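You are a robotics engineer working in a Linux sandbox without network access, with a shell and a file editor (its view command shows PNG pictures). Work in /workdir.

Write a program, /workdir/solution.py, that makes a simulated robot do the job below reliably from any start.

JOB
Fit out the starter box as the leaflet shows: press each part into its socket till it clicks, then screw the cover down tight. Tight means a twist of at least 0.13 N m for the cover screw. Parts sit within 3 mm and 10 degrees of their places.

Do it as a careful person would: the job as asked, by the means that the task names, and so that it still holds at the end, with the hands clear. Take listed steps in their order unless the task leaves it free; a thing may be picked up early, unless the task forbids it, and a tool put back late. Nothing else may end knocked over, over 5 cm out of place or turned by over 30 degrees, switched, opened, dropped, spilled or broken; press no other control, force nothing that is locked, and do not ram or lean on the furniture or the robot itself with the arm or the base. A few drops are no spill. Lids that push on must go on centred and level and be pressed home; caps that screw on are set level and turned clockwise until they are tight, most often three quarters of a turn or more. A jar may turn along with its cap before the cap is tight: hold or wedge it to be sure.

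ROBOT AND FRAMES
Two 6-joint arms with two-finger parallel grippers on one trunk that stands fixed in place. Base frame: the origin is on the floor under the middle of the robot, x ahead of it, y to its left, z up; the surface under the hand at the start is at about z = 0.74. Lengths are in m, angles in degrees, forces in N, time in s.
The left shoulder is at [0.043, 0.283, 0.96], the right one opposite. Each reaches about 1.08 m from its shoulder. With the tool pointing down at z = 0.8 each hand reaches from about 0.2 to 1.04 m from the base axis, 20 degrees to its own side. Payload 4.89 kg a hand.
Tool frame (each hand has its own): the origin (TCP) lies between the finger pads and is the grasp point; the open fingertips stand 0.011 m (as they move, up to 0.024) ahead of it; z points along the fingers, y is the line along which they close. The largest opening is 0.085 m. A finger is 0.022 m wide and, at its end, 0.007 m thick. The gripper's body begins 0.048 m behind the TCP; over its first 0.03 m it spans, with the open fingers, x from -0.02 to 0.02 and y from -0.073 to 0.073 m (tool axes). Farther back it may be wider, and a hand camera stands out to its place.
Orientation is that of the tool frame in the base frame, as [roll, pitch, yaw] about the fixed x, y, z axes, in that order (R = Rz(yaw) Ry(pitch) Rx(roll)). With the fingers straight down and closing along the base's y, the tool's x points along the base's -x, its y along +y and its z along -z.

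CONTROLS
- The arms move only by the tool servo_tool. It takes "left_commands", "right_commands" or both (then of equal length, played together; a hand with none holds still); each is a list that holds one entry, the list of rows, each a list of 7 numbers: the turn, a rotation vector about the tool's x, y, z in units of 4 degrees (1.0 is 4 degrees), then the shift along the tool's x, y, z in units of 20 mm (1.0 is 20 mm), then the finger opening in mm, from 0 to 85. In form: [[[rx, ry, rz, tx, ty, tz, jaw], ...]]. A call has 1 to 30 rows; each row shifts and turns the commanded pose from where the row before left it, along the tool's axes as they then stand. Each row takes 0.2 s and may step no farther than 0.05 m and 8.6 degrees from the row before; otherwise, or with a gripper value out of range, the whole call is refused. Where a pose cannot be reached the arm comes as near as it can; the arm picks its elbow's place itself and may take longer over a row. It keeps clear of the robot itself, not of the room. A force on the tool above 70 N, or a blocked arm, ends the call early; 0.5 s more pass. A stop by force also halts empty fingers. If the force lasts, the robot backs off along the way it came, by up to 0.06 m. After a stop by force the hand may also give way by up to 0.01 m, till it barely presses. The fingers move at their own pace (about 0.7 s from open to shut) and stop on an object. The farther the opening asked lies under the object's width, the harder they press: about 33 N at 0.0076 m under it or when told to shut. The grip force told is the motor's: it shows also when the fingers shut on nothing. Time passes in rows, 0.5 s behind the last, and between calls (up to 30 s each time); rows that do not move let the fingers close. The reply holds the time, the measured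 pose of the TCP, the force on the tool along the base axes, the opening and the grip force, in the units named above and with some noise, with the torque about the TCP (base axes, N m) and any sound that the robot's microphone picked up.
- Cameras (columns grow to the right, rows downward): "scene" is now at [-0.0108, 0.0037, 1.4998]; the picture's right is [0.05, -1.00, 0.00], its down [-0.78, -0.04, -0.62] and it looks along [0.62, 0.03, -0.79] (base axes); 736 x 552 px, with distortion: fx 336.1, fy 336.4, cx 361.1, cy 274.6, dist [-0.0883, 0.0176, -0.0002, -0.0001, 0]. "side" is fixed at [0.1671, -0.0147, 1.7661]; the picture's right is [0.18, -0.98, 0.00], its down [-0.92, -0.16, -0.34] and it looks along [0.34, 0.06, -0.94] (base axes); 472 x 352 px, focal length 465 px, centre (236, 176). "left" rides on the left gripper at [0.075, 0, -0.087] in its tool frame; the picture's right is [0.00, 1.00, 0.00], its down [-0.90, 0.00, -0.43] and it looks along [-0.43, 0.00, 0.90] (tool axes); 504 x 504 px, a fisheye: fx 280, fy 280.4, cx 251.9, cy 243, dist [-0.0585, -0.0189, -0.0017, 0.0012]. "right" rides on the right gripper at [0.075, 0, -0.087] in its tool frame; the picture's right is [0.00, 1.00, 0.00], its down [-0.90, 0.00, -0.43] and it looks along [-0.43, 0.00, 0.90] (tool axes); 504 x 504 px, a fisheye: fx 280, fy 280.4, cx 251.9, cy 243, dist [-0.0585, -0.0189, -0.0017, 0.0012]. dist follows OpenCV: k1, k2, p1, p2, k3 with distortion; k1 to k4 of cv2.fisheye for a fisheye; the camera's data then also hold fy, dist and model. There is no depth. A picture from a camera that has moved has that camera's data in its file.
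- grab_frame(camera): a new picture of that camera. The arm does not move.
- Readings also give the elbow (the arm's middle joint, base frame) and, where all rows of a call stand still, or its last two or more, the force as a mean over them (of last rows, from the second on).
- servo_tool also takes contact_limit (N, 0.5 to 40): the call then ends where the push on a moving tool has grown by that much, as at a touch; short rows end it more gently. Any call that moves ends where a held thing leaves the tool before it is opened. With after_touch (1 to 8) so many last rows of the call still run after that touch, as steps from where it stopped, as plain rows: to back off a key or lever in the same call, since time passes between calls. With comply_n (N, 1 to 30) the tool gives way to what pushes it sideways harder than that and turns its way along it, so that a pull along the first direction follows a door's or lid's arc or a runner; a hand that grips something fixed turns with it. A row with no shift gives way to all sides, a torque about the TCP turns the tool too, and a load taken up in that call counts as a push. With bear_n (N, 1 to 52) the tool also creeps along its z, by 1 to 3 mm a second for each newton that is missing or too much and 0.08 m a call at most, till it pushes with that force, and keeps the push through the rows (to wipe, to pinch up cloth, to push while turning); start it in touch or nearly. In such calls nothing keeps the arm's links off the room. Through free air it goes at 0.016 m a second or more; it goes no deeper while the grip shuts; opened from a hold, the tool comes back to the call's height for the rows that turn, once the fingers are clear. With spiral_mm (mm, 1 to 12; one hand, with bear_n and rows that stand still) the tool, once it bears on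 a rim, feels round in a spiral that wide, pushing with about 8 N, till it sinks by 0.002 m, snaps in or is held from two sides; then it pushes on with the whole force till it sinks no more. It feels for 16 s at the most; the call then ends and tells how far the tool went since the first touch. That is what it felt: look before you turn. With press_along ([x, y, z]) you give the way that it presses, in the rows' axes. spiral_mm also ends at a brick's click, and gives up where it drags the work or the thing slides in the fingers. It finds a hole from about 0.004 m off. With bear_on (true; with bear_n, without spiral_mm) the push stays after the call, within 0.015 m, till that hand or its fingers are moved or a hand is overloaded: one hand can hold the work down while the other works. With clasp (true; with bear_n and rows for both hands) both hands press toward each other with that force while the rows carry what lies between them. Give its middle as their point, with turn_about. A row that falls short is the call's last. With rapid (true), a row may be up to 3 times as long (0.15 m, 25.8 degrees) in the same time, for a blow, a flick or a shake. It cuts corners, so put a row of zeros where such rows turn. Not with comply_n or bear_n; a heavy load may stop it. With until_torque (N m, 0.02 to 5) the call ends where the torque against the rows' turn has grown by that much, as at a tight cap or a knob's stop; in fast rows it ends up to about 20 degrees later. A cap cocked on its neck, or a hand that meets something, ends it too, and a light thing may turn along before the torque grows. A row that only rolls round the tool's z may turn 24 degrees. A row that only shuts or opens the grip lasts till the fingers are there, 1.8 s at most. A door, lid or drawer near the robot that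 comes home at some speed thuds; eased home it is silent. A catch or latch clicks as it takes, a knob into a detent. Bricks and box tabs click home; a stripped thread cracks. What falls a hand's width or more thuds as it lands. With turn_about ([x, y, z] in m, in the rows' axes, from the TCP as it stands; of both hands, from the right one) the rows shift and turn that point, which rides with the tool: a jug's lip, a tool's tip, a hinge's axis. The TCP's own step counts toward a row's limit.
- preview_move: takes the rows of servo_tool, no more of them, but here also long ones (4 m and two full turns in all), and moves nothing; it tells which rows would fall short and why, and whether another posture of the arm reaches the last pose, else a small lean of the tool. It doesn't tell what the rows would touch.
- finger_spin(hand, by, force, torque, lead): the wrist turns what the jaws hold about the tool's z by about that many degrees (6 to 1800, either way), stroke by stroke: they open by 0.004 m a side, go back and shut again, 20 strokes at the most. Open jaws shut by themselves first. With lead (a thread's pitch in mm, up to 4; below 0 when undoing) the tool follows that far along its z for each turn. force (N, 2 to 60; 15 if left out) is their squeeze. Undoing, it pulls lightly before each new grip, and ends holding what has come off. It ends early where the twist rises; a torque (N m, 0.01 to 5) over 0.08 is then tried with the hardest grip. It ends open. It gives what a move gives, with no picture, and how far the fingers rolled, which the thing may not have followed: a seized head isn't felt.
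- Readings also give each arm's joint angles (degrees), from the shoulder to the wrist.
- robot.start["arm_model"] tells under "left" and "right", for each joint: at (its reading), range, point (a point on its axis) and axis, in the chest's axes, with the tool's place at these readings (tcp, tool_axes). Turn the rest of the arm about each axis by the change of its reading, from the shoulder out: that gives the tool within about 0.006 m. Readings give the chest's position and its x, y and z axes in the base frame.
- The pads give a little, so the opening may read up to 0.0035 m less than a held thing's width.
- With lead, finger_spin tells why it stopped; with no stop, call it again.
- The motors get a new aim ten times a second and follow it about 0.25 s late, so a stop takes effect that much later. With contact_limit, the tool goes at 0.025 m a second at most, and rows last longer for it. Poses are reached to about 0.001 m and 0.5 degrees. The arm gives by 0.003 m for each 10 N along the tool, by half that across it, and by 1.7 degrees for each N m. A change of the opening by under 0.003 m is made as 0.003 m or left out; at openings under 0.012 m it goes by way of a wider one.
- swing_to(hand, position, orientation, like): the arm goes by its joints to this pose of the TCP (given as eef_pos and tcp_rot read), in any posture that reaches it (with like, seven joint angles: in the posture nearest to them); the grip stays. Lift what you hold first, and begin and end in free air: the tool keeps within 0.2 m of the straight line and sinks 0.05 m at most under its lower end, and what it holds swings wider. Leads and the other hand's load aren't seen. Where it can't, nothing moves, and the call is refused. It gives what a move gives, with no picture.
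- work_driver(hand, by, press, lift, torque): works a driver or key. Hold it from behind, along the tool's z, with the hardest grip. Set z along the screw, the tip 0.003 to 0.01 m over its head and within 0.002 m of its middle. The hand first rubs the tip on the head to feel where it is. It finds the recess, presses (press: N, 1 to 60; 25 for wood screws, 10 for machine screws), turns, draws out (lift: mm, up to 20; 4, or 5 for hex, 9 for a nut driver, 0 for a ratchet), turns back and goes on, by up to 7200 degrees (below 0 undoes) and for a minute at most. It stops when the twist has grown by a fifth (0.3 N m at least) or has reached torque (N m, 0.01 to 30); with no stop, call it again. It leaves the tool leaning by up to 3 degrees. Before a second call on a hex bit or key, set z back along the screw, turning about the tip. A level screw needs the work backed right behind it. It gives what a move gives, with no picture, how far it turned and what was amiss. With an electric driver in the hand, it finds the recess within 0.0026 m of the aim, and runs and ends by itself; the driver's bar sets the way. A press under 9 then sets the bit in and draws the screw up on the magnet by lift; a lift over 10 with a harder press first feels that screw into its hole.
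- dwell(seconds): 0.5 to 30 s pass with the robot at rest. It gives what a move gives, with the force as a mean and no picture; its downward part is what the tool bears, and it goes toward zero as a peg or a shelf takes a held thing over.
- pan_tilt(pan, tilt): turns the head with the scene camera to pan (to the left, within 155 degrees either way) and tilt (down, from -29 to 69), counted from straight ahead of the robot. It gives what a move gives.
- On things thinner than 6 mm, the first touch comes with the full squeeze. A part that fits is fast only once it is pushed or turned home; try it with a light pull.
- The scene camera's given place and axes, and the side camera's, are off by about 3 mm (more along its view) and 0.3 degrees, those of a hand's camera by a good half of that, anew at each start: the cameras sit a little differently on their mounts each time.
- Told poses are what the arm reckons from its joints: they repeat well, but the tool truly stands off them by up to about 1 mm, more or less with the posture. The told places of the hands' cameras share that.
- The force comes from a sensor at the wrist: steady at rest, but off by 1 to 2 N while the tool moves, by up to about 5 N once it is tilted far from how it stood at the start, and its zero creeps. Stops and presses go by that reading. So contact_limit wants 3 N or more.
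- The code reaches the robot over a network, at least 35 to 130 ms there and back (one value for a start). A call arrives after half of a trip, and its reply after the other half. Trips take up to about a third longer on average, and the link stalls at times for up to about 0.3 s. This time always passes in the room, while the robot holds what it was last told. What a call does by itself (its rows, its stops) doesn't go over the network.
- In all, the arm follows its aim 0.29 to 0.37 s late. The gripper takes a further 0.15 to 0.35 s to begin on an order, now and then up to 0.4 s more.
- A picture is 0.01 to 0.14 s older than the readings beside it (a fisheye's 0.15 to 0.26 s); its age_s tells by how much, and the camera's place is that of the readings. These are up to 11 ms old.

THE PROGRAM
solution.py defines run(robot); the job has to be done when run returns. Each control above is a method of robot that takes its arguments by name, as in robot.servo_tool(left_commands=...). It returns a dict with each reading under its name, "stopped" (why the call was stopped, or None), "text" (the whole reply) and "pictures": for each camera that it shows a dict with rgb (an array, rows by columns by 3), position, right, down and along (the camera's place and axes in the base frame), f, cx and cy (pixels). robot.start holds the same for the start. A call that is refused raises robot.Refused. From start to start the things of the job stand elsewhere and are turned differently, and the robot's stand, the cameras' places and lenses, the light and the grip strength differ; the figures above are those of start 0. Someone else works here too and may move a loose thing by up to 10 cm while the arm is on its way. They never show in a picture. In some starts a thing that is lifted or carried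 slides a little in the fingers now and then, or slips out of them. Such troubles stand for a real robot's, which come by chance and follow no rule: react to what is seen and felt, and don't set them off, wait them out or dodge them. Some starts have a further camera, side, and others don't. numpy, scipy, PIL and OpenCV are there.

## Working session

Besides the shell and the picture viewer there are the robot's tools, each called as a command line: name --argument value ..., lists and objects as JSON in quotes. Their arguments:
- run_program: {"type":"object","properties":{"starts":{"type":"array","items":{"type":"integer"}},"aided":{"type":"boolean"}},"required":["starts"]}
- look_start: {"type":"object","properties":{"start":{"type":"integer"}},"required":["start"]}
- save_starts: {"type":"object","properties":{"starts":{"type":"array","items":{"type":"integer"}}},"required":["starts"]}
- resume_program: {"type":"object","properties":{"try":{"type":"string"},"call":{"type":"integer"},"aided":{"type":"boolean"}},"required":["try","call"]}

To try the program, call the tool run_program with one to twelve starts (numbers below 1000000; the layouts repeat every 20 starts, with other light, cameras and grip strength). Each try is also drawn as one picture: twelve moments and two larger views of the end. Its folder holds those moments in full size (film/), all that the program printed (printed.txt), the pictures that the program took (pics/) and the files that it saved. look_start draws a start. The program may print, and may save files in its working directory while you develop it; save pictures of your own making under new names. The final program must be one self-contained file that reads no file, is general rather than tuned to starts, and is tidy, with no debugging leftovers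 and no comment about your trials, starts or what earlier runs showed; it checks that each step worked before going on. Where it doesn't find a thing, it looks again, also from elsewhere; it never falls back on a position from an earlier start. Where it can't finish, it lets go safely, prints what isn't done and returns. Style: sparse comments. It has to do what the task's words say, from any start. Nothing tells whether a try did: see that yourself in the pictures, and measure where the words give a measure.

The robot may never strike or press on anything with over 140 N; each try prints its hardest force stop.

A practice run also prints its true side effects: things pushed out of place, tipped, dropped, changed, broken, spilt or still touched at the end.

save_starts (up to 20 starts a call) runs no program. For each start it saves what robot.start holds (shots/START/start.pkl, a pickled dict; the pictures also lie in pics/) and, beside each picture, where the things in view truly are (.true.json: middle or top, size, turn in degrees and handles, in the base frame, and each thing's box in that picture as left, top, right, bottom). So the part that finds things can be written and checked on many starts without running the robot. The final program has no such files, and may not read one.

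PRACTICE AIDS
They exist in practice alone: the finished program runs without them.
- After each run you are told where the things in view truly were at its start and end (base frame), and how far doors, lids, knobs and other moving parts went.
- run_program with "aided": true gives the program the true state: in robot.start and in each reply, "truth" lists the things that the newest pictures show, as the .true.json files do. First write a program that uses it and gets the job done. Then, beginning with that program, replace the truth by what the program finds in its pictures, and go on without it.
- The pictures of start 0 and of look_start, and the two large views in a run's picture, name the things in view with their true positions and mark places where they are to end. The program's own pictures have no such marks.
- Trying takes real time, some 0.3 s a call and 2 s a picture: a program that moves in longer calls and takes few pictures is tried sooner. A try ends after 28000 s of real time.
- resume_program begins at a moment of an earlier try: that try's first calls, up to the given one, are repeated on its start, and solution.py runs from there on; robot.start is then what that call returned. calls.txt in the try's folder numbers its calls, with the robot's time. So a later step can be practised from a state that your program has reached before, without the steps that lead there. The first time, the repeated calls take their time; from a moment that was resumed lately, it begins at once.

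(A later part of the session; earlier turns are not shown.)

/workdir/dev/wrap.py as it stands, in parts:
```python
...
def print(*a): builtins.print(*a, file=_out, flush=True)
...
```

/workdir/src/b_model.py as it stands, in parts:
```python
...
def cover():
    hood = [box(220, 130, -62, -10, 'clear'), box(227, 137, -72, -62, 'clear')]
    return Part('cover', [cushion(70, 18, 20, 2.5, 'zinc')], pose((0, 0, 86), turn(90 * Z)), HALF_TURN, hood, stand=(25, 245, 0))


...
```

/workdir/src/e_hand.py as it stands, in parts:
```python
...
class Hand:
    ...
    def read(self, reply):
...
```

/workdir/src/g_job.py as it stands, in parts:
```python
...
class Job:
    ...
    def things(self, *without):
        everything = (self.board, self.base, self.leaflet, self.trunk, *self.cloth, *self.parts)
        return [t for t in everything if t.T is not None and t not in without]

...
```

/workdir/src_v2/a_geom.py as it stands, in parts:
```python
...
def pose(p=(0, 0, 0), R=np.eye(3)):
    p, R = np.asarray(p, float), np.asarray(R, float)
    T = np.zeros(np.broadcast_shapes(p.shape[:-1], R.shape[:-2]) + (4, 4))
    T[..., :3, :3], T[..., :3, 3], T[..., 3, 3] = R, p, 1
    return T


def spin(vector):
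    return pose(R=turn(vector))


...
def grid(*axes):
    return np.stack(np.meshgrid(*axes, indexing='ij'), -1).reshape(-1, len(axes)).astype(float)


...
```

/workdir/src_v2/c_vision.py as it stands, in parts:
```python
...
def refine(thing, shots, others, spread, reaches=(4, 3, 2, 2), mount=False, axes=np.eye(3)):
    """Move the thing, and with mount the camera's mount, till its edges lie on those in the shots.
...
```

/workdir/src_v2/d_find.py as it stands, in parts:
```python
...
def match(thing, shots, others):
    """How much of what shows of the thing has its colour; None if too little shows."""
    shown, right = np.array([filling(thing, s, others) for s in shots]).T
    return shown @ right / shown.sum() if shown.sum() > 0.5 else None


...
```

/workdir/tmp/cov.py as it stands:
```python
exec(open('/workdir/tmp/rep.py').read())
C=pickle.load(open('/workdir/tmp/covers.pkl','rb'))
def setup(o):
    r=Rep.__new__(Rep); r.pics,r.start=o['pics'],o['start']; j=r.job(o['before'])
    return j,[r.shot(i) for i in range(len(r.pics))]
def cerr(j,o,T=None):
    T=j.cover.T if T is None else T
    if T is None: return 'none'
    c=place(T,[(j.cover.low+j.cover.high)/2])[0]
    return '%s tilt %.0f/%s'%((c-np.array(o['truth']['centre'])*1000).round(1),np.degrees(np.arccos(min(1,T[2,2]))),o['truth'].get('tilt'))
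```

```bash
cd /workdir && sed -n 290,560p src/g_job.py; cat dev/wrap.py; cat tmp/mk.sh tmp/drop.py tmp/hook.py tmp/rep.py
```

```text
        if shots:
            self.check_unmoved(part, shots[0])
        opening = move.width + 2 * widest(lambda s: pick_room(hand, part, self.things(part, *self.cloth), pick, move.width, s))
        hand.set_jaw(opening)
        if not shots:
            self.travel(hand, hovers[0])
        hand.go(pose(35 * line) @ pick, exact=True)
        if hand.lower(pick, 6) > 2.5:
            raise Setback('something is in the way of the fingers')
        if hand.stopped:
            hand.go(raised(hand.T, 1))
        hand.set_jaw(0)
        if abs(hand.width - move.width + 1) > 3:
            hand.set_jaw(opening)
            raise Setback('the grip missed')
        hand.hold, part.gripped = move.hold @ pose((inv(pick) @ hand.T)[:3, 3] * (1, 0, 1)), move.width

    def pick_up(self, hand, part, move):
        self.grip(hand, part, move)
        hand.held = part
        part.pressed = self.left.clicked = self.right.clicked = False
        free = pose(12 * lift_line(hand.T)) @ hand.T
        hand.go(free, raised(free, 25))

    def let_go(self, hand):
        part, hand.held = hand.held, None
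        hand.set_jaw(part.gripped + 2 * widest(lambda s: hand.room(hand.T, self.things(part), part.gripped, s)))
        hand.go(pose(45 * lift_line(hand.T)) @ hand.T)

    def set_down(self, hand, goal):
        part, put = hand.held, goal @ hand.hold
        self.travel(hand, raised(put, 35))
        hand.lower(raised(put, -8), 3)
        part.T = goal
        self.let_go(hand)

    def set_aside(self, hand, part, demand=FIRM):
        """Put the part on the free table, upright if possible. Returns whether there was a way to."""
        move = self.choose(hand, part, self.rests(part), demand)
        if move:
            self.pick_up(hand, part, move)
            self.set_down(hand, move.goal)
        return bool(move)

    def make_room(self, part):
        """Move a neighbour out of the way, or fish the part out with the very tips of the fingers, or shift it."""
        for other in self.loose_near(part, 70):
            if other is not self.cover and self.set_aside(self.locate(other), other):
                return
        if not any(self.set_aside(hand, part, SHALLOW) for hand in (self.right, self.left)):
            self.drag(self.nearer(part.T[:3, 3]), part)

    def drag(self, hand, part):
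        """Draw the part under a fingertip as far as there is a free way."""
        others, shell = self.things(part), part.body.shell()
        top = (*part.T[:2, 3], place(part.T, shell)[:, 2].max() + tip(0))
        ways = np.linspace(0, 1, 14)[:, None] * RNG.uniform(-30, 30, (600, 1, 6)) * FLAT
        gaps = gap(others, place(nudged(raised(part.T, 1), ways), shell[::1 + len(shell) // 200]), 0).min(2)
        for way in sorted(ways[gaps.min(1) > gaps[0, 0] - 0.8], key=lambda way: -np.linalg.norm(way[-1, :2])):
            poses = nudged(pose(top, tool(RNG.uniform(0, 360))), way)
            if hand.ease(poses).min() > 0 and hand.room(poses, others, 0).min() > 1:
                self.travel(self.turn_to(hand), raised(poses[0], 45))
                hand.set_jaw(0)
                hand.go(raised(poses[0], 12))
                short = hand.lower(raised(poses[0], -10), 3)
                hand.run(raised(poses, short - 11), contact_limit=12)
                part.last, part.T = part.T, None
                return hand.go(raised(hand.T, 45))
        raise Setback('there is no room to grip it')

    def follow_base(self, shots, spread, guesses=()):
        """The base has some play in its frame: fit it anew, and what is seated in it goes along."""
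        before, others = self.base.T, self.things(self.base, self.board)
        results = [(0.3, before)]
        for self.base.T in (before, *guesses):
            results.append((refine(self.base, shots, others, spread, (4, 3, 2, 2)), self.base.T))
        self.base.T = max(results, key=lambda r: r[0])[1]
        for part in self.parts:
            if part.seated:
                part.T = self.base.T @ inv(before) @ part.T

    def review_base(self, hand):
        """Look the base over from all sides, as it may have ridden up on its frame. Returns the shots."""
        shots, probe = self.base_views(self.turn_to(hand)), Thing('base', self.base.solids, self.base.T)
        scan(probe, shots, (14, 14, 3), 7, np.ones(6))
        self.follow_base(shots, [2, 2, 2, 1, 1, 1], nudged(probe.T, RNG.normal(size=(16, 6)) * np.linspace(0, 1.2, 16)[:, None]))
        return shots

    def bring_in(self, hand, part, goal):
        """Lower the held part into its place till it touches. Returns how far short of home that is."""
        seat = inv(self.base.T) @ goal
        heights = np.arange(0, 120, 2.0)
        clear = gap(self.things(part), place(raised(goal, heights[:, None]), part.shell())).min(1) > 4
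        entry = heights[np.flatnonzero(~clear).max(initial=0) + 1]
        if part is not self.cover:
            self.travel(hand, raised(goal @ hand.hold, entry + 78) @ pose(-45 * X))
            picture = hand.picture()
            hand.check_hold(picture)
            self.follow_base([Shot(picture, hand.camera, False)], [1.5, 1.5, 0, 0, 0, 0.7])
        put = self.base.T @ seat @ hand.hold
        self.travel(hand, raised(put, entry + 25))
        hand.go(raised(put, entry + 10), exact=True)
        return hand.lower(raised(put, -7)) - 7

    def press_home(self, hand, part):
        """Press a part that is in its place home with the fingertips, which straddle the breaker's button."""
        opening, top = 13 * (part.name == 'breaker'), place(part.seat, part.solids[0].corners)[:, 2].max()
        poses = self.base.T @ pose((*part.seat[:2, 3], top + tip(opening)), [tool(90), tool(-90)])
        T = poses[np.argmax(hand.room(poses, self.things(part), opening) + hand.ease(poses))]
        part.pressed = True
        self.travel(hand, raised(T, 40))
        hand.set_jaw(opening)
        hand.go(raised(T, 16), exact=True)
        if not 1.5 < hand.lower(raised(T, -5)) < 14:
            raise Setback('it is not in its place')
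        hand.bear(30 if part in self.fuses else 36)
        hand.go(raised(hand.T, 45))

    def press_plug(self, hand, part):
        """Feel the held plug into its socket and press it home. A round one is also turned till its key finds the slot."""
        hand.bear(25, spiral_mm=3)
        start = part.T
        for twist in (0, 2.5, -2.5, 5, -5) if part.round and len(part.twins) == 1 else (0,):
            if not hand.clicked:
                if twist:
                    free = raised(start, 2)
                    lifted, turned = pose(free[:3, 3], part.T[:3, :3]), nudged(free, np.r_[0, 0, 0, twist * Z])
                    hand.run([T @ hand.hold for T in (lifted, lifted, pose(free[:3, 3], start[:3, :3]), turned, turned)])
                hand.bear(30 if twist else 36)

    def install(self, hand, part, move):
        self.pick_up(hand, part, move)
        high = self.bring_in(hand, part, move.goal)
        if part in self.plugs:
            self.press_plug(hand, part)
        elif high > 2.5 or part in self.screws:
            hand.bear(10, spiral_mm=3)
        if part in self.screws and hand.T[:3, 2] @ self.base.T[:3, 2] < -0.998 and self.in_place(part, 2.5):
            return self.tighten(hand, part)
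        self.let_go(hand)
        if part in self.fuses and not hand.clicked:
            self.press_home(hand, part)
        if part in self.fuses + self.plugs:
            if hand.clicked:
                part.seated, part.T = True, move.goal
            else:
                self.review_base(hand)

    def tighten(self, hand, screw):
        """Turn the gripped screw down till the twist is reached, give it a last firm turn, and see that it has sunk."""
        hand.held, hand.jaw = None, screw.gripped + 11
        screw.T = home = raised(self.base.T @ screw.seat, -5)
        for _ in range(4):
            hand.read(self.robot.finger_spin(hand=hand.side, by=1800, force=15, torque=TWIST, lead=0.8))
            if hand.stopped:
                break
        tight = 'twist' in (hand.stopped or '')
        if tight:
            stroke = hand.T @ spin(np.arange(-20, 1, 4)[:, None] * Z)
            hand.run(stroke[::-1])
            hand.set_jaw(0)
            hand.run(stroke, until_torque=0.3)
            hand.set_jaw(screw.gripped + 11)
        hand.go(raised(hand.T, 45))
        if tight:
            shots = self.close_ups(hand, screw)
            there = not self.missing(screw, shots)
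            if self.in_place(screw, -2.5) if self.identify(screw, shots) else there:
                screw.seated, screw.T = True, home

    def advance(self, part):
        """Look at the part and take the next step towards its being home."""
        hand = self.locate(part)
        clicked = part not in self.screws and any(h.clicked for h in self.hands)
        if self.in_place(part, 2) and (clicked or part is self.cover):
            part.seated = True
        elif part in self.fuses + self.plugs and self.in_place(part, 6) and not part.pressed:
            self.press_home(hand, part)
        elif part in self.screws and self.in_place(part, 3):
            part.T = pose(part.T[:3, 3], self.base.T[:3, :3])
            move = self.choose(hand, part, self.seats(part, part.lean))
            if not move:
                raise Setback('there is no room to turn it')
            self.grip(hand, part, move)
            self.tighten(hand, part)
        else:
            for lean in (part.lean, 50) if part in self.screws else (part.lean,):
                for worker in sorted(self.hands, key=lambda h: h is not hand):
                    move = self.choose(worker, part, self.seats(part, lean))
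                    if move:
                        return self.install(worker, part, move)
            if not self.set_aside(hand, part):
                self.make_room(part)
            part.mishaps += 0.5

    def recover(self):
        """Get the hands free and empty."""
        for hand in self.hands:
            if hand.held and (hand.clicked or self.in_place(hand.held, 3)):
                self.let_go(hand)
            elif self.local(hand.T)[2] < 140:
                hand.go(raised(hand.T, 40))
            if hand.held:
                places, merits = self.rests(hand.held)(hand.hold[:3, :3])
                try:
                    self.set_down(hand, places[np.argmax(merits + 20 * np.minimum(hand.ease(places @ hand.hold), 0.2))])
                finally:
                    if hand.held:
                        self.let_go(hand)

    def fit_in(self, part):
        upset = self.left.clicked = self.right.clicked = False
        for _ in range(20):
            try:
                if upset:
                    self.recover()
                upset = False
                self.advance(part)
                if part.seated:
                    return
            except (Setback, self.robot.Refused) as why:
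                print(f'{part.name}: {why}')
                upset, part.mishaps = True, part.mishaps + 1
        raise Setback(f'the {part.name} could not be put in')

    def inspect(self):
        """Look the fitted base over before it is covered."""
        shots = self.review_base(self.left)
        for part in self.fuses + self.plugs:
            if self.missing(part, shots):
                self.locate(part)
                if not self.in_place(part, 3):
                    part.seated = False
                    self.fit_in(part)

    def work(self):
        self.survey()
        for part in self.parts:
            if part is self.cover:
                self.inspect()
            self.fit_in(part)


def run(robot):
    job = Job(robot)
    try:
        job.work()
        job.turn_to(None)
    except Exception as why:
        print(f'Stopped: {why}')
        try:
            job.recover()
            job.turn_to(None)
        except Exception as why:
            print(f'The hands could not be cleared: {why}')
    undone = [part.name for part in job.parts if not part.seated]
    print('Not done: ' + ', '.join(undone) if undone else 'All parts are in and the cover is screwed down.')


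# ================================================================ DEV ONLY
import pickle, time, traceback, builtins
_out = open('log.txt', 'w')
def print(*a): builtins.print(*a, file=_out, flush=True)
np.set_printoptions(linewidth=200, suppress=True, precision=1)
LOG = {'pics': [], 'truth': {}, 'job': None, 'events': []}
NAMES = {'fuse': 'cartridge fuse', 'breaker': 'overload breaker', 'capacitor': 'start capacitor', 'relay': 'start relay', 'cover': 'starter cover', 'screw': 'cover screw', 'base': 'starter base'}
_read, _picture = Hand.read, Hand.picture
def _note(reply):
    if reply.get('truth'): LOG['truth'] = reply['truth']
    LOG['t'] = reply.get('time') or LOG.get('t', 0)
def read(self, reply):
    _read(self, reply); _note(reply)
    self.heard = str(reply.get('heard') or ''); self.force = np.array(reply[self.side + '_wrist_force']); LOG['text'] = reply.get('text')
    if self.stopped or self.heard:
        print('      t%.0f %s %s F%s w%.1f | %s | %s' % (LOG['t'], self.side[0], LOG['job'].local(self.T) if LOG['job'] and LOG['job'].board.T is not None else '', self.force, self.width, (self.stopped or '').replace('the force on the tool changed by as much as was asked', 'TOUCH').replace('stopped at row', '')[:60], self.heard))
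def picture(self):
    o = self.robot.grab_frame(camera=self.side); _note(o); p = o['pictures'][self.side]
    LOG['pics'].append(dict(p, rgb=cv2.imencode('.png', p['rgb'])[1], truth=o.get('truth'), tool=self.T, jaw=self.jaw, side=self.side, held=self.held and self.held.name, hold=self.hold)); return p
Hand.read, Hand.picture = read, picture
def against(part):
    if part.T is None: return 'none'
    s = '%s up%s' % (LOG['job'].local(part.T), np.round(part.T[2, :3], 1))
    c = np.vstack([x.corners for x in part.solids]); c = place(part.T, [(c.min(0) + c.max(0)) / 2])[0]
    ts = [t for t in LOG['truth'] if t['name'] == NAMES.get(part.name, part.name)]
    if ts:
        t = min(ts, key=lambda t: np.linalg.norm(np.array(t['centre']) * 1000 - c))
        s += ' err%s tilt %.0f/%s' % (c - np.array(t['centre']) * 1000, np.degrees(np.arccos(np.clip(part.T[2, 2], -1, 1))), t.get('tilt'))
    return s
def state():
    j = LOG['job']
    return dict(T={i: t.T for i, t in enumerate([j.board, j.base, j.leaflet] + j.parts)}, seated=[p.seated for p in j.parts], cloth=[(c.solids[0].rings, c.T) for c in j.cloth],
                cams=[(h.camera.mount, h.camera.gain) for h in j.hands], n=len(LOG['pics']), hands=[h.T for h in j.hands])
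def traced(name, show):
    old = getattr(Job, name)
    def new(self, *a, **k):
        LOG['job'] = self; t0 = time.process_time(); before = state()
        try:
            r = old(self, *a, **k)
        finally:
            LOG['events'].append((name, [self.parts.index(x) for x in a if isinstance(x, Part)], before, state()))
        if r is not None or name != 'choose': print('  t%.0f #%d %s %s (%.0fs)' % (LOG.get('t', 0), len(LOG['pics']), name, show(self, r, *a), time.process_time() - t0)); return r
    setattr(Job, name, new)
def _tilt(T): return np.degrees(np.arccos(np.clip(-T[2, 2], -1, 1)))
_fit = fit
def fit(part, *a):
    LOG['q'] = q = _fit(part, *a); return q
traced('find_base', lambda j, r, h: '%s mount %s %s' % (j.base.T[:3, 3], h.camera.mount[:3, 3], [np.array(t['centre']) * 1000 for t in LOG['truth'] if t['name'] == 'starter base']))
traced('survey', lambda j, r: 'lost %s cloth %s' % ([p.name for p in j.parts if p.T is None], [j.local(c.T) for c in j.cloth]))
traced('identify', lambda j, r, p, shots, *a: '%s n%d %s q%.2f ev%.2f %s' % (p.name, len(shots), r, LOG.get('q', 0), evidence(p, p.T, shots, j.things(p)) if r and p is not j.cover else 0, against(p)))
traced('choose', lambda j, m, h, p, g, *a: m and 'w%d merit %.1f tilt %.0f>%.0f up%s hold%s room %.1f %.1f' % (m.width, m.merit, _tilt(p.T @ m.hold), _tilt(m.goal @ m.hold), m.goal[2, :3], m.hold[:3, 3] + tip(m.width) * m.hold[:3, 2], pick_room(h, p, j.things(p), p.T @ m.hold, m.width, 2.5), h.room(m.goal @ m.hold, j.things(p), m.width, 2)))
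traced('grip', lambda j, r, h, p, m: '%s w%.1f' % (h.side, h.width))
traced('follow_base', lambda j, r, *s: '%s tilt %.1f | %s' % (j.local(j.base.T), np.degrees(np.arccos(min(1, j.base.T[2, 2]))), [against(h.held) for h in j.hands if h.held]))
traced('bring_in', lambda j, r, h, p, g: 'high %.1f' % r)
traced('install', lambda j, r, h, p, g: 'SEATED' if p.seated else 'NOT SEATED' if p in j.fuses + j.plugs else '')
traced('inspect', lambda j, r: '')
_missing = Job.missing
def missing(self, part, shots):
    r = _missing(self, part, shots); m = match(part.body, shots, self.things(part))
    if m is not None and m < 0.35: print('MISSING' if r else '  weak', part.name, '%.2f' % m, against(part))
    return r
Job.missing = missing
_hold = Hand.check_hold
def check_hold(self, picture):
    before = self.held.T
    try: _hold(self, picture)
    finally:
      if np.abs(self.held.T - before).max() > 0.01: print('SLID', self.held.name, (self.held.T - before)[:3, 3], '%.1f' % angle(self.held.T, before))
Hand.check_hold = check_hold
_fit_cover = fit_cover
def fit_cover(*a):
    LOG['q'] = q = _fit_cover(*a); return q
_work = Job.work
def work(self):
    try: _work(self)
    except Exception:
        print(traceback.format_exc()[-1500:]); raise
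Job.work = work
class Setback(Exception):
    def __init__(self, why):
        super().__init__(why + (' :: ' + str(LOG.get('text'))[:600].replace('\n', ' ') if 'short' in why else ''))
_run = run
def run(robot):
    _run(robot)
    pickle.dump((LOG['pics'], LOG['events'], {k: v for k, v in robot.start.items() if k != 'pictures'}), open('log.pkl', 'wb'))
    builtins.print('seated', ''.join('x' if p.seated else '-' for p in LOG['job'].parts))
traced('drag', lambda j, r, *a: '')
# mk.sh RUN EVENT N STOP DROPINDEX FRACTION
cd /workdir; python tmp/hook.py $1 $2 $3 $4; echo "Job.inspect = lambda j: None" >> tmp/h.py; python tmp/drop.py $5 $6; bash build.sh tmp/h.py
# usage: drop.py INDEX FRACTION  (appends to tmp/h.py)
import sys
open('/workdir/tmp/h.py','a').write('''
_go_run = Hand.run
DROP = [%s, %s, False]
def drop_run(self, poses, **o):
    j = LOG['job']
    if not DROP[2] and self.held is j.parts[DROP[0]] and np.linalg.norm((poses[-1] - self.T)[:2, 3]) > 40:
        DROP[2] = True
        d = np.array([np.linalg.norm((T - self.T)[:2, 3]) for T in poses]); k = np.argmax(d >= DROP[1] * d[-1])
        _go_run(self, list(poses[:k + 1]))
        print('DROP at', j.local(self.held.T))
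        part, self.held = self.held, None
        self.set_jaw(50); self.set_jaw(0)
        part.last, part.T = part.T, None
        raise Setback('it slipped out of the fingers')
    _go_run(self, poses, **o)
Hand.run = drop_run
''' % tuple(sys.argv[1:3]))
# usage: hook.py RUN EVENT N  -> tmp/h.py restores the job's state after that event
exec(open('/workdir/tmp/rep.py').read())
import base64
r=Rep(sys.argv[1]); st=r.at(sys.argv[2],int(sys.argv[3]))[3]
blob=base64.b64encode(pickle.dumps((st,{k:r.start[k] for k in('arm_model','chest position')}))).decode()
open('/workdir/tmp/h.py','w').write('''
import base64
_ST, _S0 = pickle.loads(base64.b64decode(%r))
def _survey(j):
    LOG['job'] = j; st = _ST
    for i,t in enumerate([j.board,j.base,j.leaflet]+j.parts): t.T=st['T'][i]
    for p,x in zip(j.parts,st['seated']): p.seated=x; p.last=p.T
    j.cloth=[Thing('cloth',[Solid(r,None)],T) for r,T in st['cloth']]
    for h,(m,g) in zip(j.hands,st['cams']): h.camera.mount,h.camera.gain=m,g; h.jaw=min(85,h.width)
Job.survey = _survey
_fit_in = Job.fit_in
STOP = %s
def fit_in(j, part):
    if not part.seated and j.parts.index(part) <= STOP: _fit_in(j, part)
Job.fit_in = fit_in
_run2 = run
def run(robot):
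    for k, v in _S0.items(): robot.start.setdefault(k, v)
    _run2(robot)
''' % (blob, sys.argv[4]))
import os; os.environ['MODS']='abcdefg'
exec(open('/workdir/tmp/common.py').read())
class Rep:
    def __init__(s,run):
        s.pics,s.events,s.start=pickle.load(open('/workdir/runs/%s/log.pkl'%run,'rb'))
    def job(s,st):
        class Rb: start=s.start
        j=Job(Rb)
        for i,t in enumerate([j.board,j.base,j.leaflet]+j.parts): t.T=st['T'][i]
        for p,x in zip(j.parts,st['seated']): p.seated=x; p.last=p.T
        j.cloth=[Thing('cloth',[Solid(r,None)],T) for r,T in st['cloth']]
        for h,(m,g),T in zip(j.hands,st['cams'],st['hands']): h.camera.mount,h.camera.gain,h.T=m,g,T
        s.j=j; return j
    def pic(s,i):
        p=dict(s.pics[i]); p['rgb']=cv2.imdecode(p['rgb'],1); return p
    def shot(s,i,mask=True):
        p=s.pic(i); return Shot(p,getattr(s.j,p['side']).camera,(p['jaw']==85) if mask else None)
    def at(s,name,n):
        return [e for e in s.events if e[0]==name and e[3]['n']==n][0]
tl=lambda T:np.degrees(np.arccos(np.clip(-T[2,2],-1,1)))
```

```bash
cd /workdir && cp -r src src_v3 && cat tmp/common.py | head -40 && cat > tmp/t54.py <<'E'
exec(open('/workdir/tmp/cov.py').read())
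old=fit_cover
def new(cover, shots, others, guesses):
    handle, results = cover.body, []
    for handle.T in guesses:
        share = refine(handle, shots, [], [4, 4, 4, 3, 5, 3], (7, 5, 3, 2, 2))
        results.append((share * (match(handle, shots, []) or 0), handle.T))
    quality, best = max(results, key=lambda r: r[0])
    results = []
    for cover.T in best @ spin(np.arange(-30, 31, 5)[:, None] * X):
        results.append((refine(cover, shots, others, [0.3, 0.3, 0.3, 2, 2, 0.5], (4, 3, 2)), cover.T))
    share, cover.T = max(results, key=lambda r: r[0])
    return np.sqrt(quality * share)
for o in [o for o in C if not o['wide']]:
    j,shots=setup(o); cv=j.cover; T0=cv.T; others=j.things(cv)
    if T0 is None or len(shots)<2: continue
    t=time.time(); q=old(cv,shots,others); a='%.2f %s'%(q,cerr(j,o))
    cv.T=T0; t=time.time(); q=new(cv,shots,others,T0@pose(grid([-5,0,5],[-4,0,4],[-4,0,5,10])))
    print(o['run'],o['n'],len(shots),a,'| %.2f %s %.0fs'%(q,cerr(j,o),time.time()-t),flush=True)
E
timeout 570 python tmp/t54.py
```

```text
import pickle,sys,time,os
exec(''.join(open('/workdir/src/'+f).read() for f in sorted(os.listdir('/workdir/src')) if f[0] in os.environ.get('MODS','abcd')))
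np.set_printoptions(linewidth=200,suppress=True,precision=2)
def load(k):
    A,L,S=pickle.load(open('/workdir/data/s%d.pkl'%k,'rb'))
    T={t['name']:t for p in A for t in p['truth']}
    O=np.array(T['starter base']['centre'])*1000;O[2]=757
    return A,L,S,T,O
def crop(shot,c,size,n,things=(),others=()):
    z=unit(c-shot.eye); x=unit(np.cross(z,Z+1e-3*X)); y=np.cross(z,x)
    u=(np.arange(n)-n/2+.5)*size/n
    im=np.clip(shot.colours(shot.project(c+u[None,:,None]*x+u[:,None,None]*y)),0,255).astype(np.uint8).copy()
    for t in things:
        P,_=visible_edges(t,shot,[o for o in others if o is not t])
        d=P-shot.eye; q=shot.eye+d*((c-shot.eye)@z/(d@z))[:,None]-c
        for a,b in zip(q@x,q@y): cv2.circle(im,(int((a/size*n+n/2-.5)*16),int((b/size*n+n/2-.5)*16)),12,(255,0,255),-1,cv2.LINE_AA,4)
    return im
def sheet(ims,cols,name='tmp/a.png'):
    ims=list(ims)
    while len(ims)%cols: ims.append(ims[0]*0)
    cv2.imwrite('/workdir/'+name,np.vstack([np.hstack(ims[i:i+cols]) for i in range(0,len(ims),cols)])[...,::-1])
def label(im,s):
    return cv2.putText(np.ascontiguousarray(im),str(s),(3,14),0,0.45,(0,255,255),1)
013_start0 165 4 0.56 [-0.2  0.1 -1.1] tilt 0/0 | 0.57 [-0.1  0.1 -1.2] tilt 0/0 2s
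013_start0 170 4 0.58 [-0.1 -0.1 -1.1] tilt 0/0 | 0.59 [-0.  -0.  -1.3] tilt 0/0 2s
013_start0 175 4 0.55 [-0.3 -0.1 -1. ] tilt 0/0 | 0.55 [-0.3 -0.  -1.2] tilt 0/0 2s
013_start0 180 4 0.55 [-0.2 -0.  -1. ] tilt 0/0 | 0.57 [-0.2  0.  -1.2] tilt 0/0 2s
013_start0 185 4 0.56 [-0.2 -0.1 -1.1] tilt 0/0 | 0.58 [-0.2 -0.1 -1.2] tilt 0/0 2s
013_start0 190 4 0.57 [-0.3  0.  -1. ] tilt 0/0 | 0.58 [-0.3  0.1 -1.2] tilt 0/0 2s
013_start0 195 4 0.54 [-0.2 -0.1 -1. ] tilt 0/0 | 0.55 [-0.2 -0.  -1.2] tilt 0/0 2s
013_start0 200 4 0.57 [-0.1  0.  -1.1] tilt 0/0 | 0.59 [-0.1  0.1 -1.3] tilt 0/0 2s
013_start0 205 4 0.56 [-0.3  0.1 -1.1] tilt 0/0 | 0.57 [-0.3  0.1 -1.2] tilt 0/0 2s
013_start1 155 4 0.52 [-0.2  0.8 -1.8] tilt 0/0 | 0.52 [-0.2  0.9 -1.9] tilt 0/0 2s
013_start2 153 4 0.56 [ 0.2  0.6 -0.9] tilt 0/0 | 0.52 [ 0.1 -1.3 -0.7] tilt 3/0 2s
013_start3 153 4 0.57 [-0.4  0.6 -1.5] tilt 0/0 | 0.58 [-0.4  0.6 -1.7] tilt 0/0 2s
014_start4 141 4 0.53 [ 0.   0.1 -0.9] tilt 0/0 | 0.54 [ 0.1  0.1 -1.2] tilt 0/0 2s
014_start4 146 4 0.59 [-0.   0.  -0.6] tilt 0/0 | 0.60 [-0.   0.  -0.8] tilt 0/0 2s
014_start4 154 4 0.59 [ 0.1  0.  -0.7] tilt 0/0 | 0.51 [ 0.6 -0.  -0.4] tilt 1/0 2s
014_start5 128 4 0.57 [-0.   0.6 -1.6] tilt 0/0 | 0.52 [-0.  -1.  -1.4] tilt 2/0 2s
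014_start5 133 4 0.56 [-0.6  0.1 -0.1] tilt 0/0 | 0.57 [-0.6  0.1 -0.3] tilt 0/0 2s
014_start6 141 4 0.51 [-0.3 -0.3 -1.3] tilt 0/0 | 0.52 [-0.3 -0.2 -1.4] tilt 0/0 2s
014_start6 146 4 0.52 [ 0.6 -0.5 -0.4] tilt 0/0 | 0.47 [ 1.2 -0.4 -0.2] tilt 1/0 2s
014_start7 189 4 0.50 [ 0.5  0.5 -0.9] tilt 0/0 | 0.51 [ 0.4  0.5 -1.1] tilt 0/0 2s
014_start7 194 4 0.56 [-0.2  0.6 -0.7] tilt 0/0 | 0.53 [-0.   0.6 -0.8] tilt 0/0 2s
014_start8 136 4 0.55 [-0.6  0.1 -1. ] tilt 0/0 | 0.55 [-0.6  0.1 -1.1] tilt 0/0 2s
014_start8 141 4 0.54 [-0.7  0.3 -0.2] tilt 0/0 | 0.54 [-0.7  0.4 -0.4] tilt 0/0 2s
014_start8 180 4 0.54 [-0.6  0.4 -0.3] tilt 0/0 | 0.54 [-0.6  0.4 -0.4] tilt 0/0 2s
014_start8 192 4 0.53 [-0.6  0.2 -0.2] tilt 0/0 | 0.53 [-0.6  0.2 -0.3] tilt 0/0 2s
014_start9 147 4 0.52 [ 0.4  0.9 -1. ] tilt 0/0 | 0.53 [ 0.4  0.9 -1.3] tilt 0/0 2s
014_start9 152 4 0.55 [-0.7 -0.8 -1. ] tilt 0/0 | 0.49 [ 0.2 -0.8 -0.7] tilt 2/0 2s
015_start11 184 4 0.50 [ 0.3  0.4 -0.8] tilt 0/0 | 0.52 [ 0.3 -1.5 -0.6] tilt 3/0 2s
015_start11 189 4 0.54 [-0.6  0.1 -1.1] tilt 0/0 | 0.50 [-2.2  0.1 -0.8] tilt 3/0 2s
015_start12 167 4 0.48 [-0.1  1.2 -0.6] tilt 0/0 | 0.48 [-0.1  1.1 -0.8] tilt 0/0 2s
015_start12 172 4 0.53 [-0.1 -0.3 -0.2] tilt 0/0 | 0.53 [-0.1 -0.3 -0.3] tilt 0/0 2s
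015_start16 218 4 0.58 [ 0.2  1.2 -0.8] tilt 0/0 | 0.59 [ 0.3  1.3 -1. ] tilt 0/0 2s
015_start16 223 4 0.55 [-0.4  0.6  0. ] tilt 0/0 | 0.56 [-0.3  0.6 -0.2] tilt 0/0 2s
016_start10 159 4 0.48 [ 0.1  0.3 -1.2] tilt 0/0 | 0.49 [ 0.2  0.3 -1.4] tilt 0/0 3s
016_start10 164 4 0.50 [ 0.4  0.6 -1. ] tilt 0/0 | 0.47 [ 1.4  0.7 -0.7] tilt 2/0 2s
016_start13 148 4 0.29 [-1.5 -1.6  1.5] tilt 1/0 | 0.30 [-1.3 -0.5  0.7] tilt 1/0 2s
016_start13 153 4 0.54 [ 0.4  0.5 -1.1] tilt 0/0 | 0.54 [ 0.4  0.5 -1.2] tilt 0/0 2s
016_start14 141 4 0.37 [ 0.2 -1.4  1.5] tilt 0/0 | 0.36 [ 0.2 -0.7  1.2] tilt 1/0 2s
016_start14 146 4 0.54 [ 0.1 -0.8 -0.7] tilt 0/0 | 0.55 [ 0.1 -0.8 -1. ] tilt 0/0 2s
016_start15 148 4 0.52 [ 0.3  0.2 -1.5] tilt 0/0 | 0.53 [ 0.3  0.3 -1.7] tilt 0/0 2s
016_start15 153 4 0.56 [-0.6  0.4 -0.2] tilt 0/0 | 0.57 [-0.6  0.5 -0.4] tilt 0/0 2s
016_start17 137 4 0.61 [ 0.3  0.8 -0.3] tilt 0/0 | 0.62 [ 0.4  0.8 -0.5] tilt 0/0 2s
016_start17 142 4 0.52 [-0.2 -0.7 -0. ] tilt 0/0 | 0.52 [-0.2 -0.7 -0.3] tilt 0/0 2s
021_start0 192 4 0.55 [ 0.1  0.4 -1.1] tilt 0/0 | 0.56 [ 0.1  0.4 -1.2] tilt 0/0 2s
021_start0 197 4 0.44 [ 0.5  1.1 -0. ] tilt 2/0 | 0.50 [-0.6  1.1 -0.5] tilt 0/0 2s
021_start14 133 4 0.53 [ 0.2 -0.4 -0.4] tilt 0/0 | 0.53 [ 0.1 -0.3 -0.6] tilt 0/0 3s
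021_start14 138 4 0.55 [ 0.3 -0.4 -1. ] tilt 0/0 | 0.55 [ 0.3 -0.4 -1.2] tilt 0/0 2s
021_start17 146 4 0.54 [ 0.4  0.7 -0.6] tilt 0/0 | 0.55 [ 0.4  0.8 -0.8] tilt 0/0 4s
021_start17 151 4 0.46 [ 0.1 -0.7  0.2] tilt 0/0 | 0.47 [ 0.2 -0.7 -0.1] tilt 0/0 2s
021_start18 131 4 0.49 [ 0.2  0.8 -1. ] tilt 0/0 | 0.51 [ 0.3  0.8 -1.3] tilt 0/0 2s
021_start18 136 4 0.53 [-0.5  0.9 -0.6] tilt 0/0 | 0.54 [-0.5  0.9 -0.7] tilt 0/0 2s
021_start19 166 4 0.58 [-0.1  1.  -0.4] tilt 0/0 | 0.59 [-0.1  1.  -0.5] tilt 0/0 2s
021_start19 171 4 0.64 [-0.6  0.2 -0.6] tilt 0/0 | 0.64 [-0.6  0.2 -0.8] tilt 0/0 2s
022_start1 130 4 0.52 [ 0.1  1.  -1.8] tilt 0/0 | 0.52 [ 0.2  1.  -2. ] tilt 0/0 2s
022_start1 135 4 0.49 [-0.2  0.4  0.3] tilt 0/0 | 0.46 [0.8 0.4 0.5] tilt 2/0 3s
022_start13 148 4 0.50 [-0.3 -0.4 -0.9] tilt 0/0 | 0.50 [-0.3 -0.4 -1. ] tilt 0/0 2s
022_start13 153 4 0.56 [ 0.1 -0.1 -0.9] tilt 0/0 | 0.55 [ 0.2 -0.1 -1. ] tilt 0/0 2s
022_start2 123 4 0.56 [ 0.2  0.6 -0.9] tilt 0/0 | 0.57 [ 0.2  0.7 -1. ] tilt 0/0 2s
022_start2 128 4 0.48 [-0.1 -0.3 -0.1] tilt 0/0 | 0.49 [-0.1 -0.2 -0.4] tilt 0/0 2s
022_start7 144 4 0.53 [ 0.2  0.5 -1.2] tilt 0/0 | 0.52 [ 0.2  0.5 -1.3] tilt 0/0 2s
022_start7 149 4 0.57 [ 0.2  0.3 -0.7] tilt 0/0 | 0.49 [ 0.9  0.3 -0.4] tilt 2/0 2s
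028_start23 158 4 0.50 [ 0.1  0.4 -0.9] tilt 0/0 | 0.52 [ 0.1  0.5 -1.1] tilt 0/0 3s
028_start23 163 4 0.51 [-0.9 -0.4 -0.7] tilt 0/0 | 0.48 [ 0.1 -0.3 -0.5] tilt 2/0 2s
028_start24 133 4 0.53 [ 1.1  0.8 -0. ] tilt 0/0 | 0.54 [ 1.   0.8 -0.3] tilt 0/0 2s
028_start24 138 4 0.55 [ 0.1  1.  -0.6] tilt 0/0 | 0.56 [ 0.2  1.  -1. ] tilt 0/0 2s
028_start25 163 4 0.56 [-0.5 -0.1 -0.9] tilt 0/0 | 0.57 [-0.4 -0.1 -1.1] tilt 0/0 2s
028_start25 168 4 0.59 [ 0.8 -0.6  0.1] tilt 0/0 | 0.59 [ 0.9 -0.7 -0.1] tilt 0/0 2s
028_start26 137 4 0.53 [ 0.2  0.4 -1. ] tilt 0/0 | 0.54 [ 0.3  0.5 -1.2] tilt 0/0 2s
028_start26 142 4 0.51 [-0.5 -0.2 -0.5] tilt 0/0 | 0.45 [ 0.6 -0.1 -0.3] tilt 2/0 2s
028_start28 146 4 0.50 [-0.1  0.6 -1. ] tilt 0/0 | 0.52 [ 0.   2.1 -0.9] tilt 3/0 2s
028_start28 151 4 0.50 [ 0.1  0.  -1.3] tilt 0/0 | 0.50 [ 0.1  0.  -1.4] tilt 0/0 2s
029_start24 4 4 0.53 [ 1.1  1.  -0.1] tilt 0/0 | 0.53 [ 1.1 -1.   0.1] tilt 3/0 3s
029_start24 13 4 0.41 [4.3 2.5 0.3] tilt 7/14 | 0.59 [1.4 0.6 0.5] tilt 13/14 2s
029_start24 18 4 0.54 [ 0.5  1.2 -0.6] tilt 0/0 | 0.50 [-1.3  1.1 -0.3] tilt 3/0 3s
030_start24 4 4 0.58 [ 1.1  0.7 -0.1] tilt 0/0 | 0.58 [ 1.2  0.7 -0.3] tilt 0/0 2s
```

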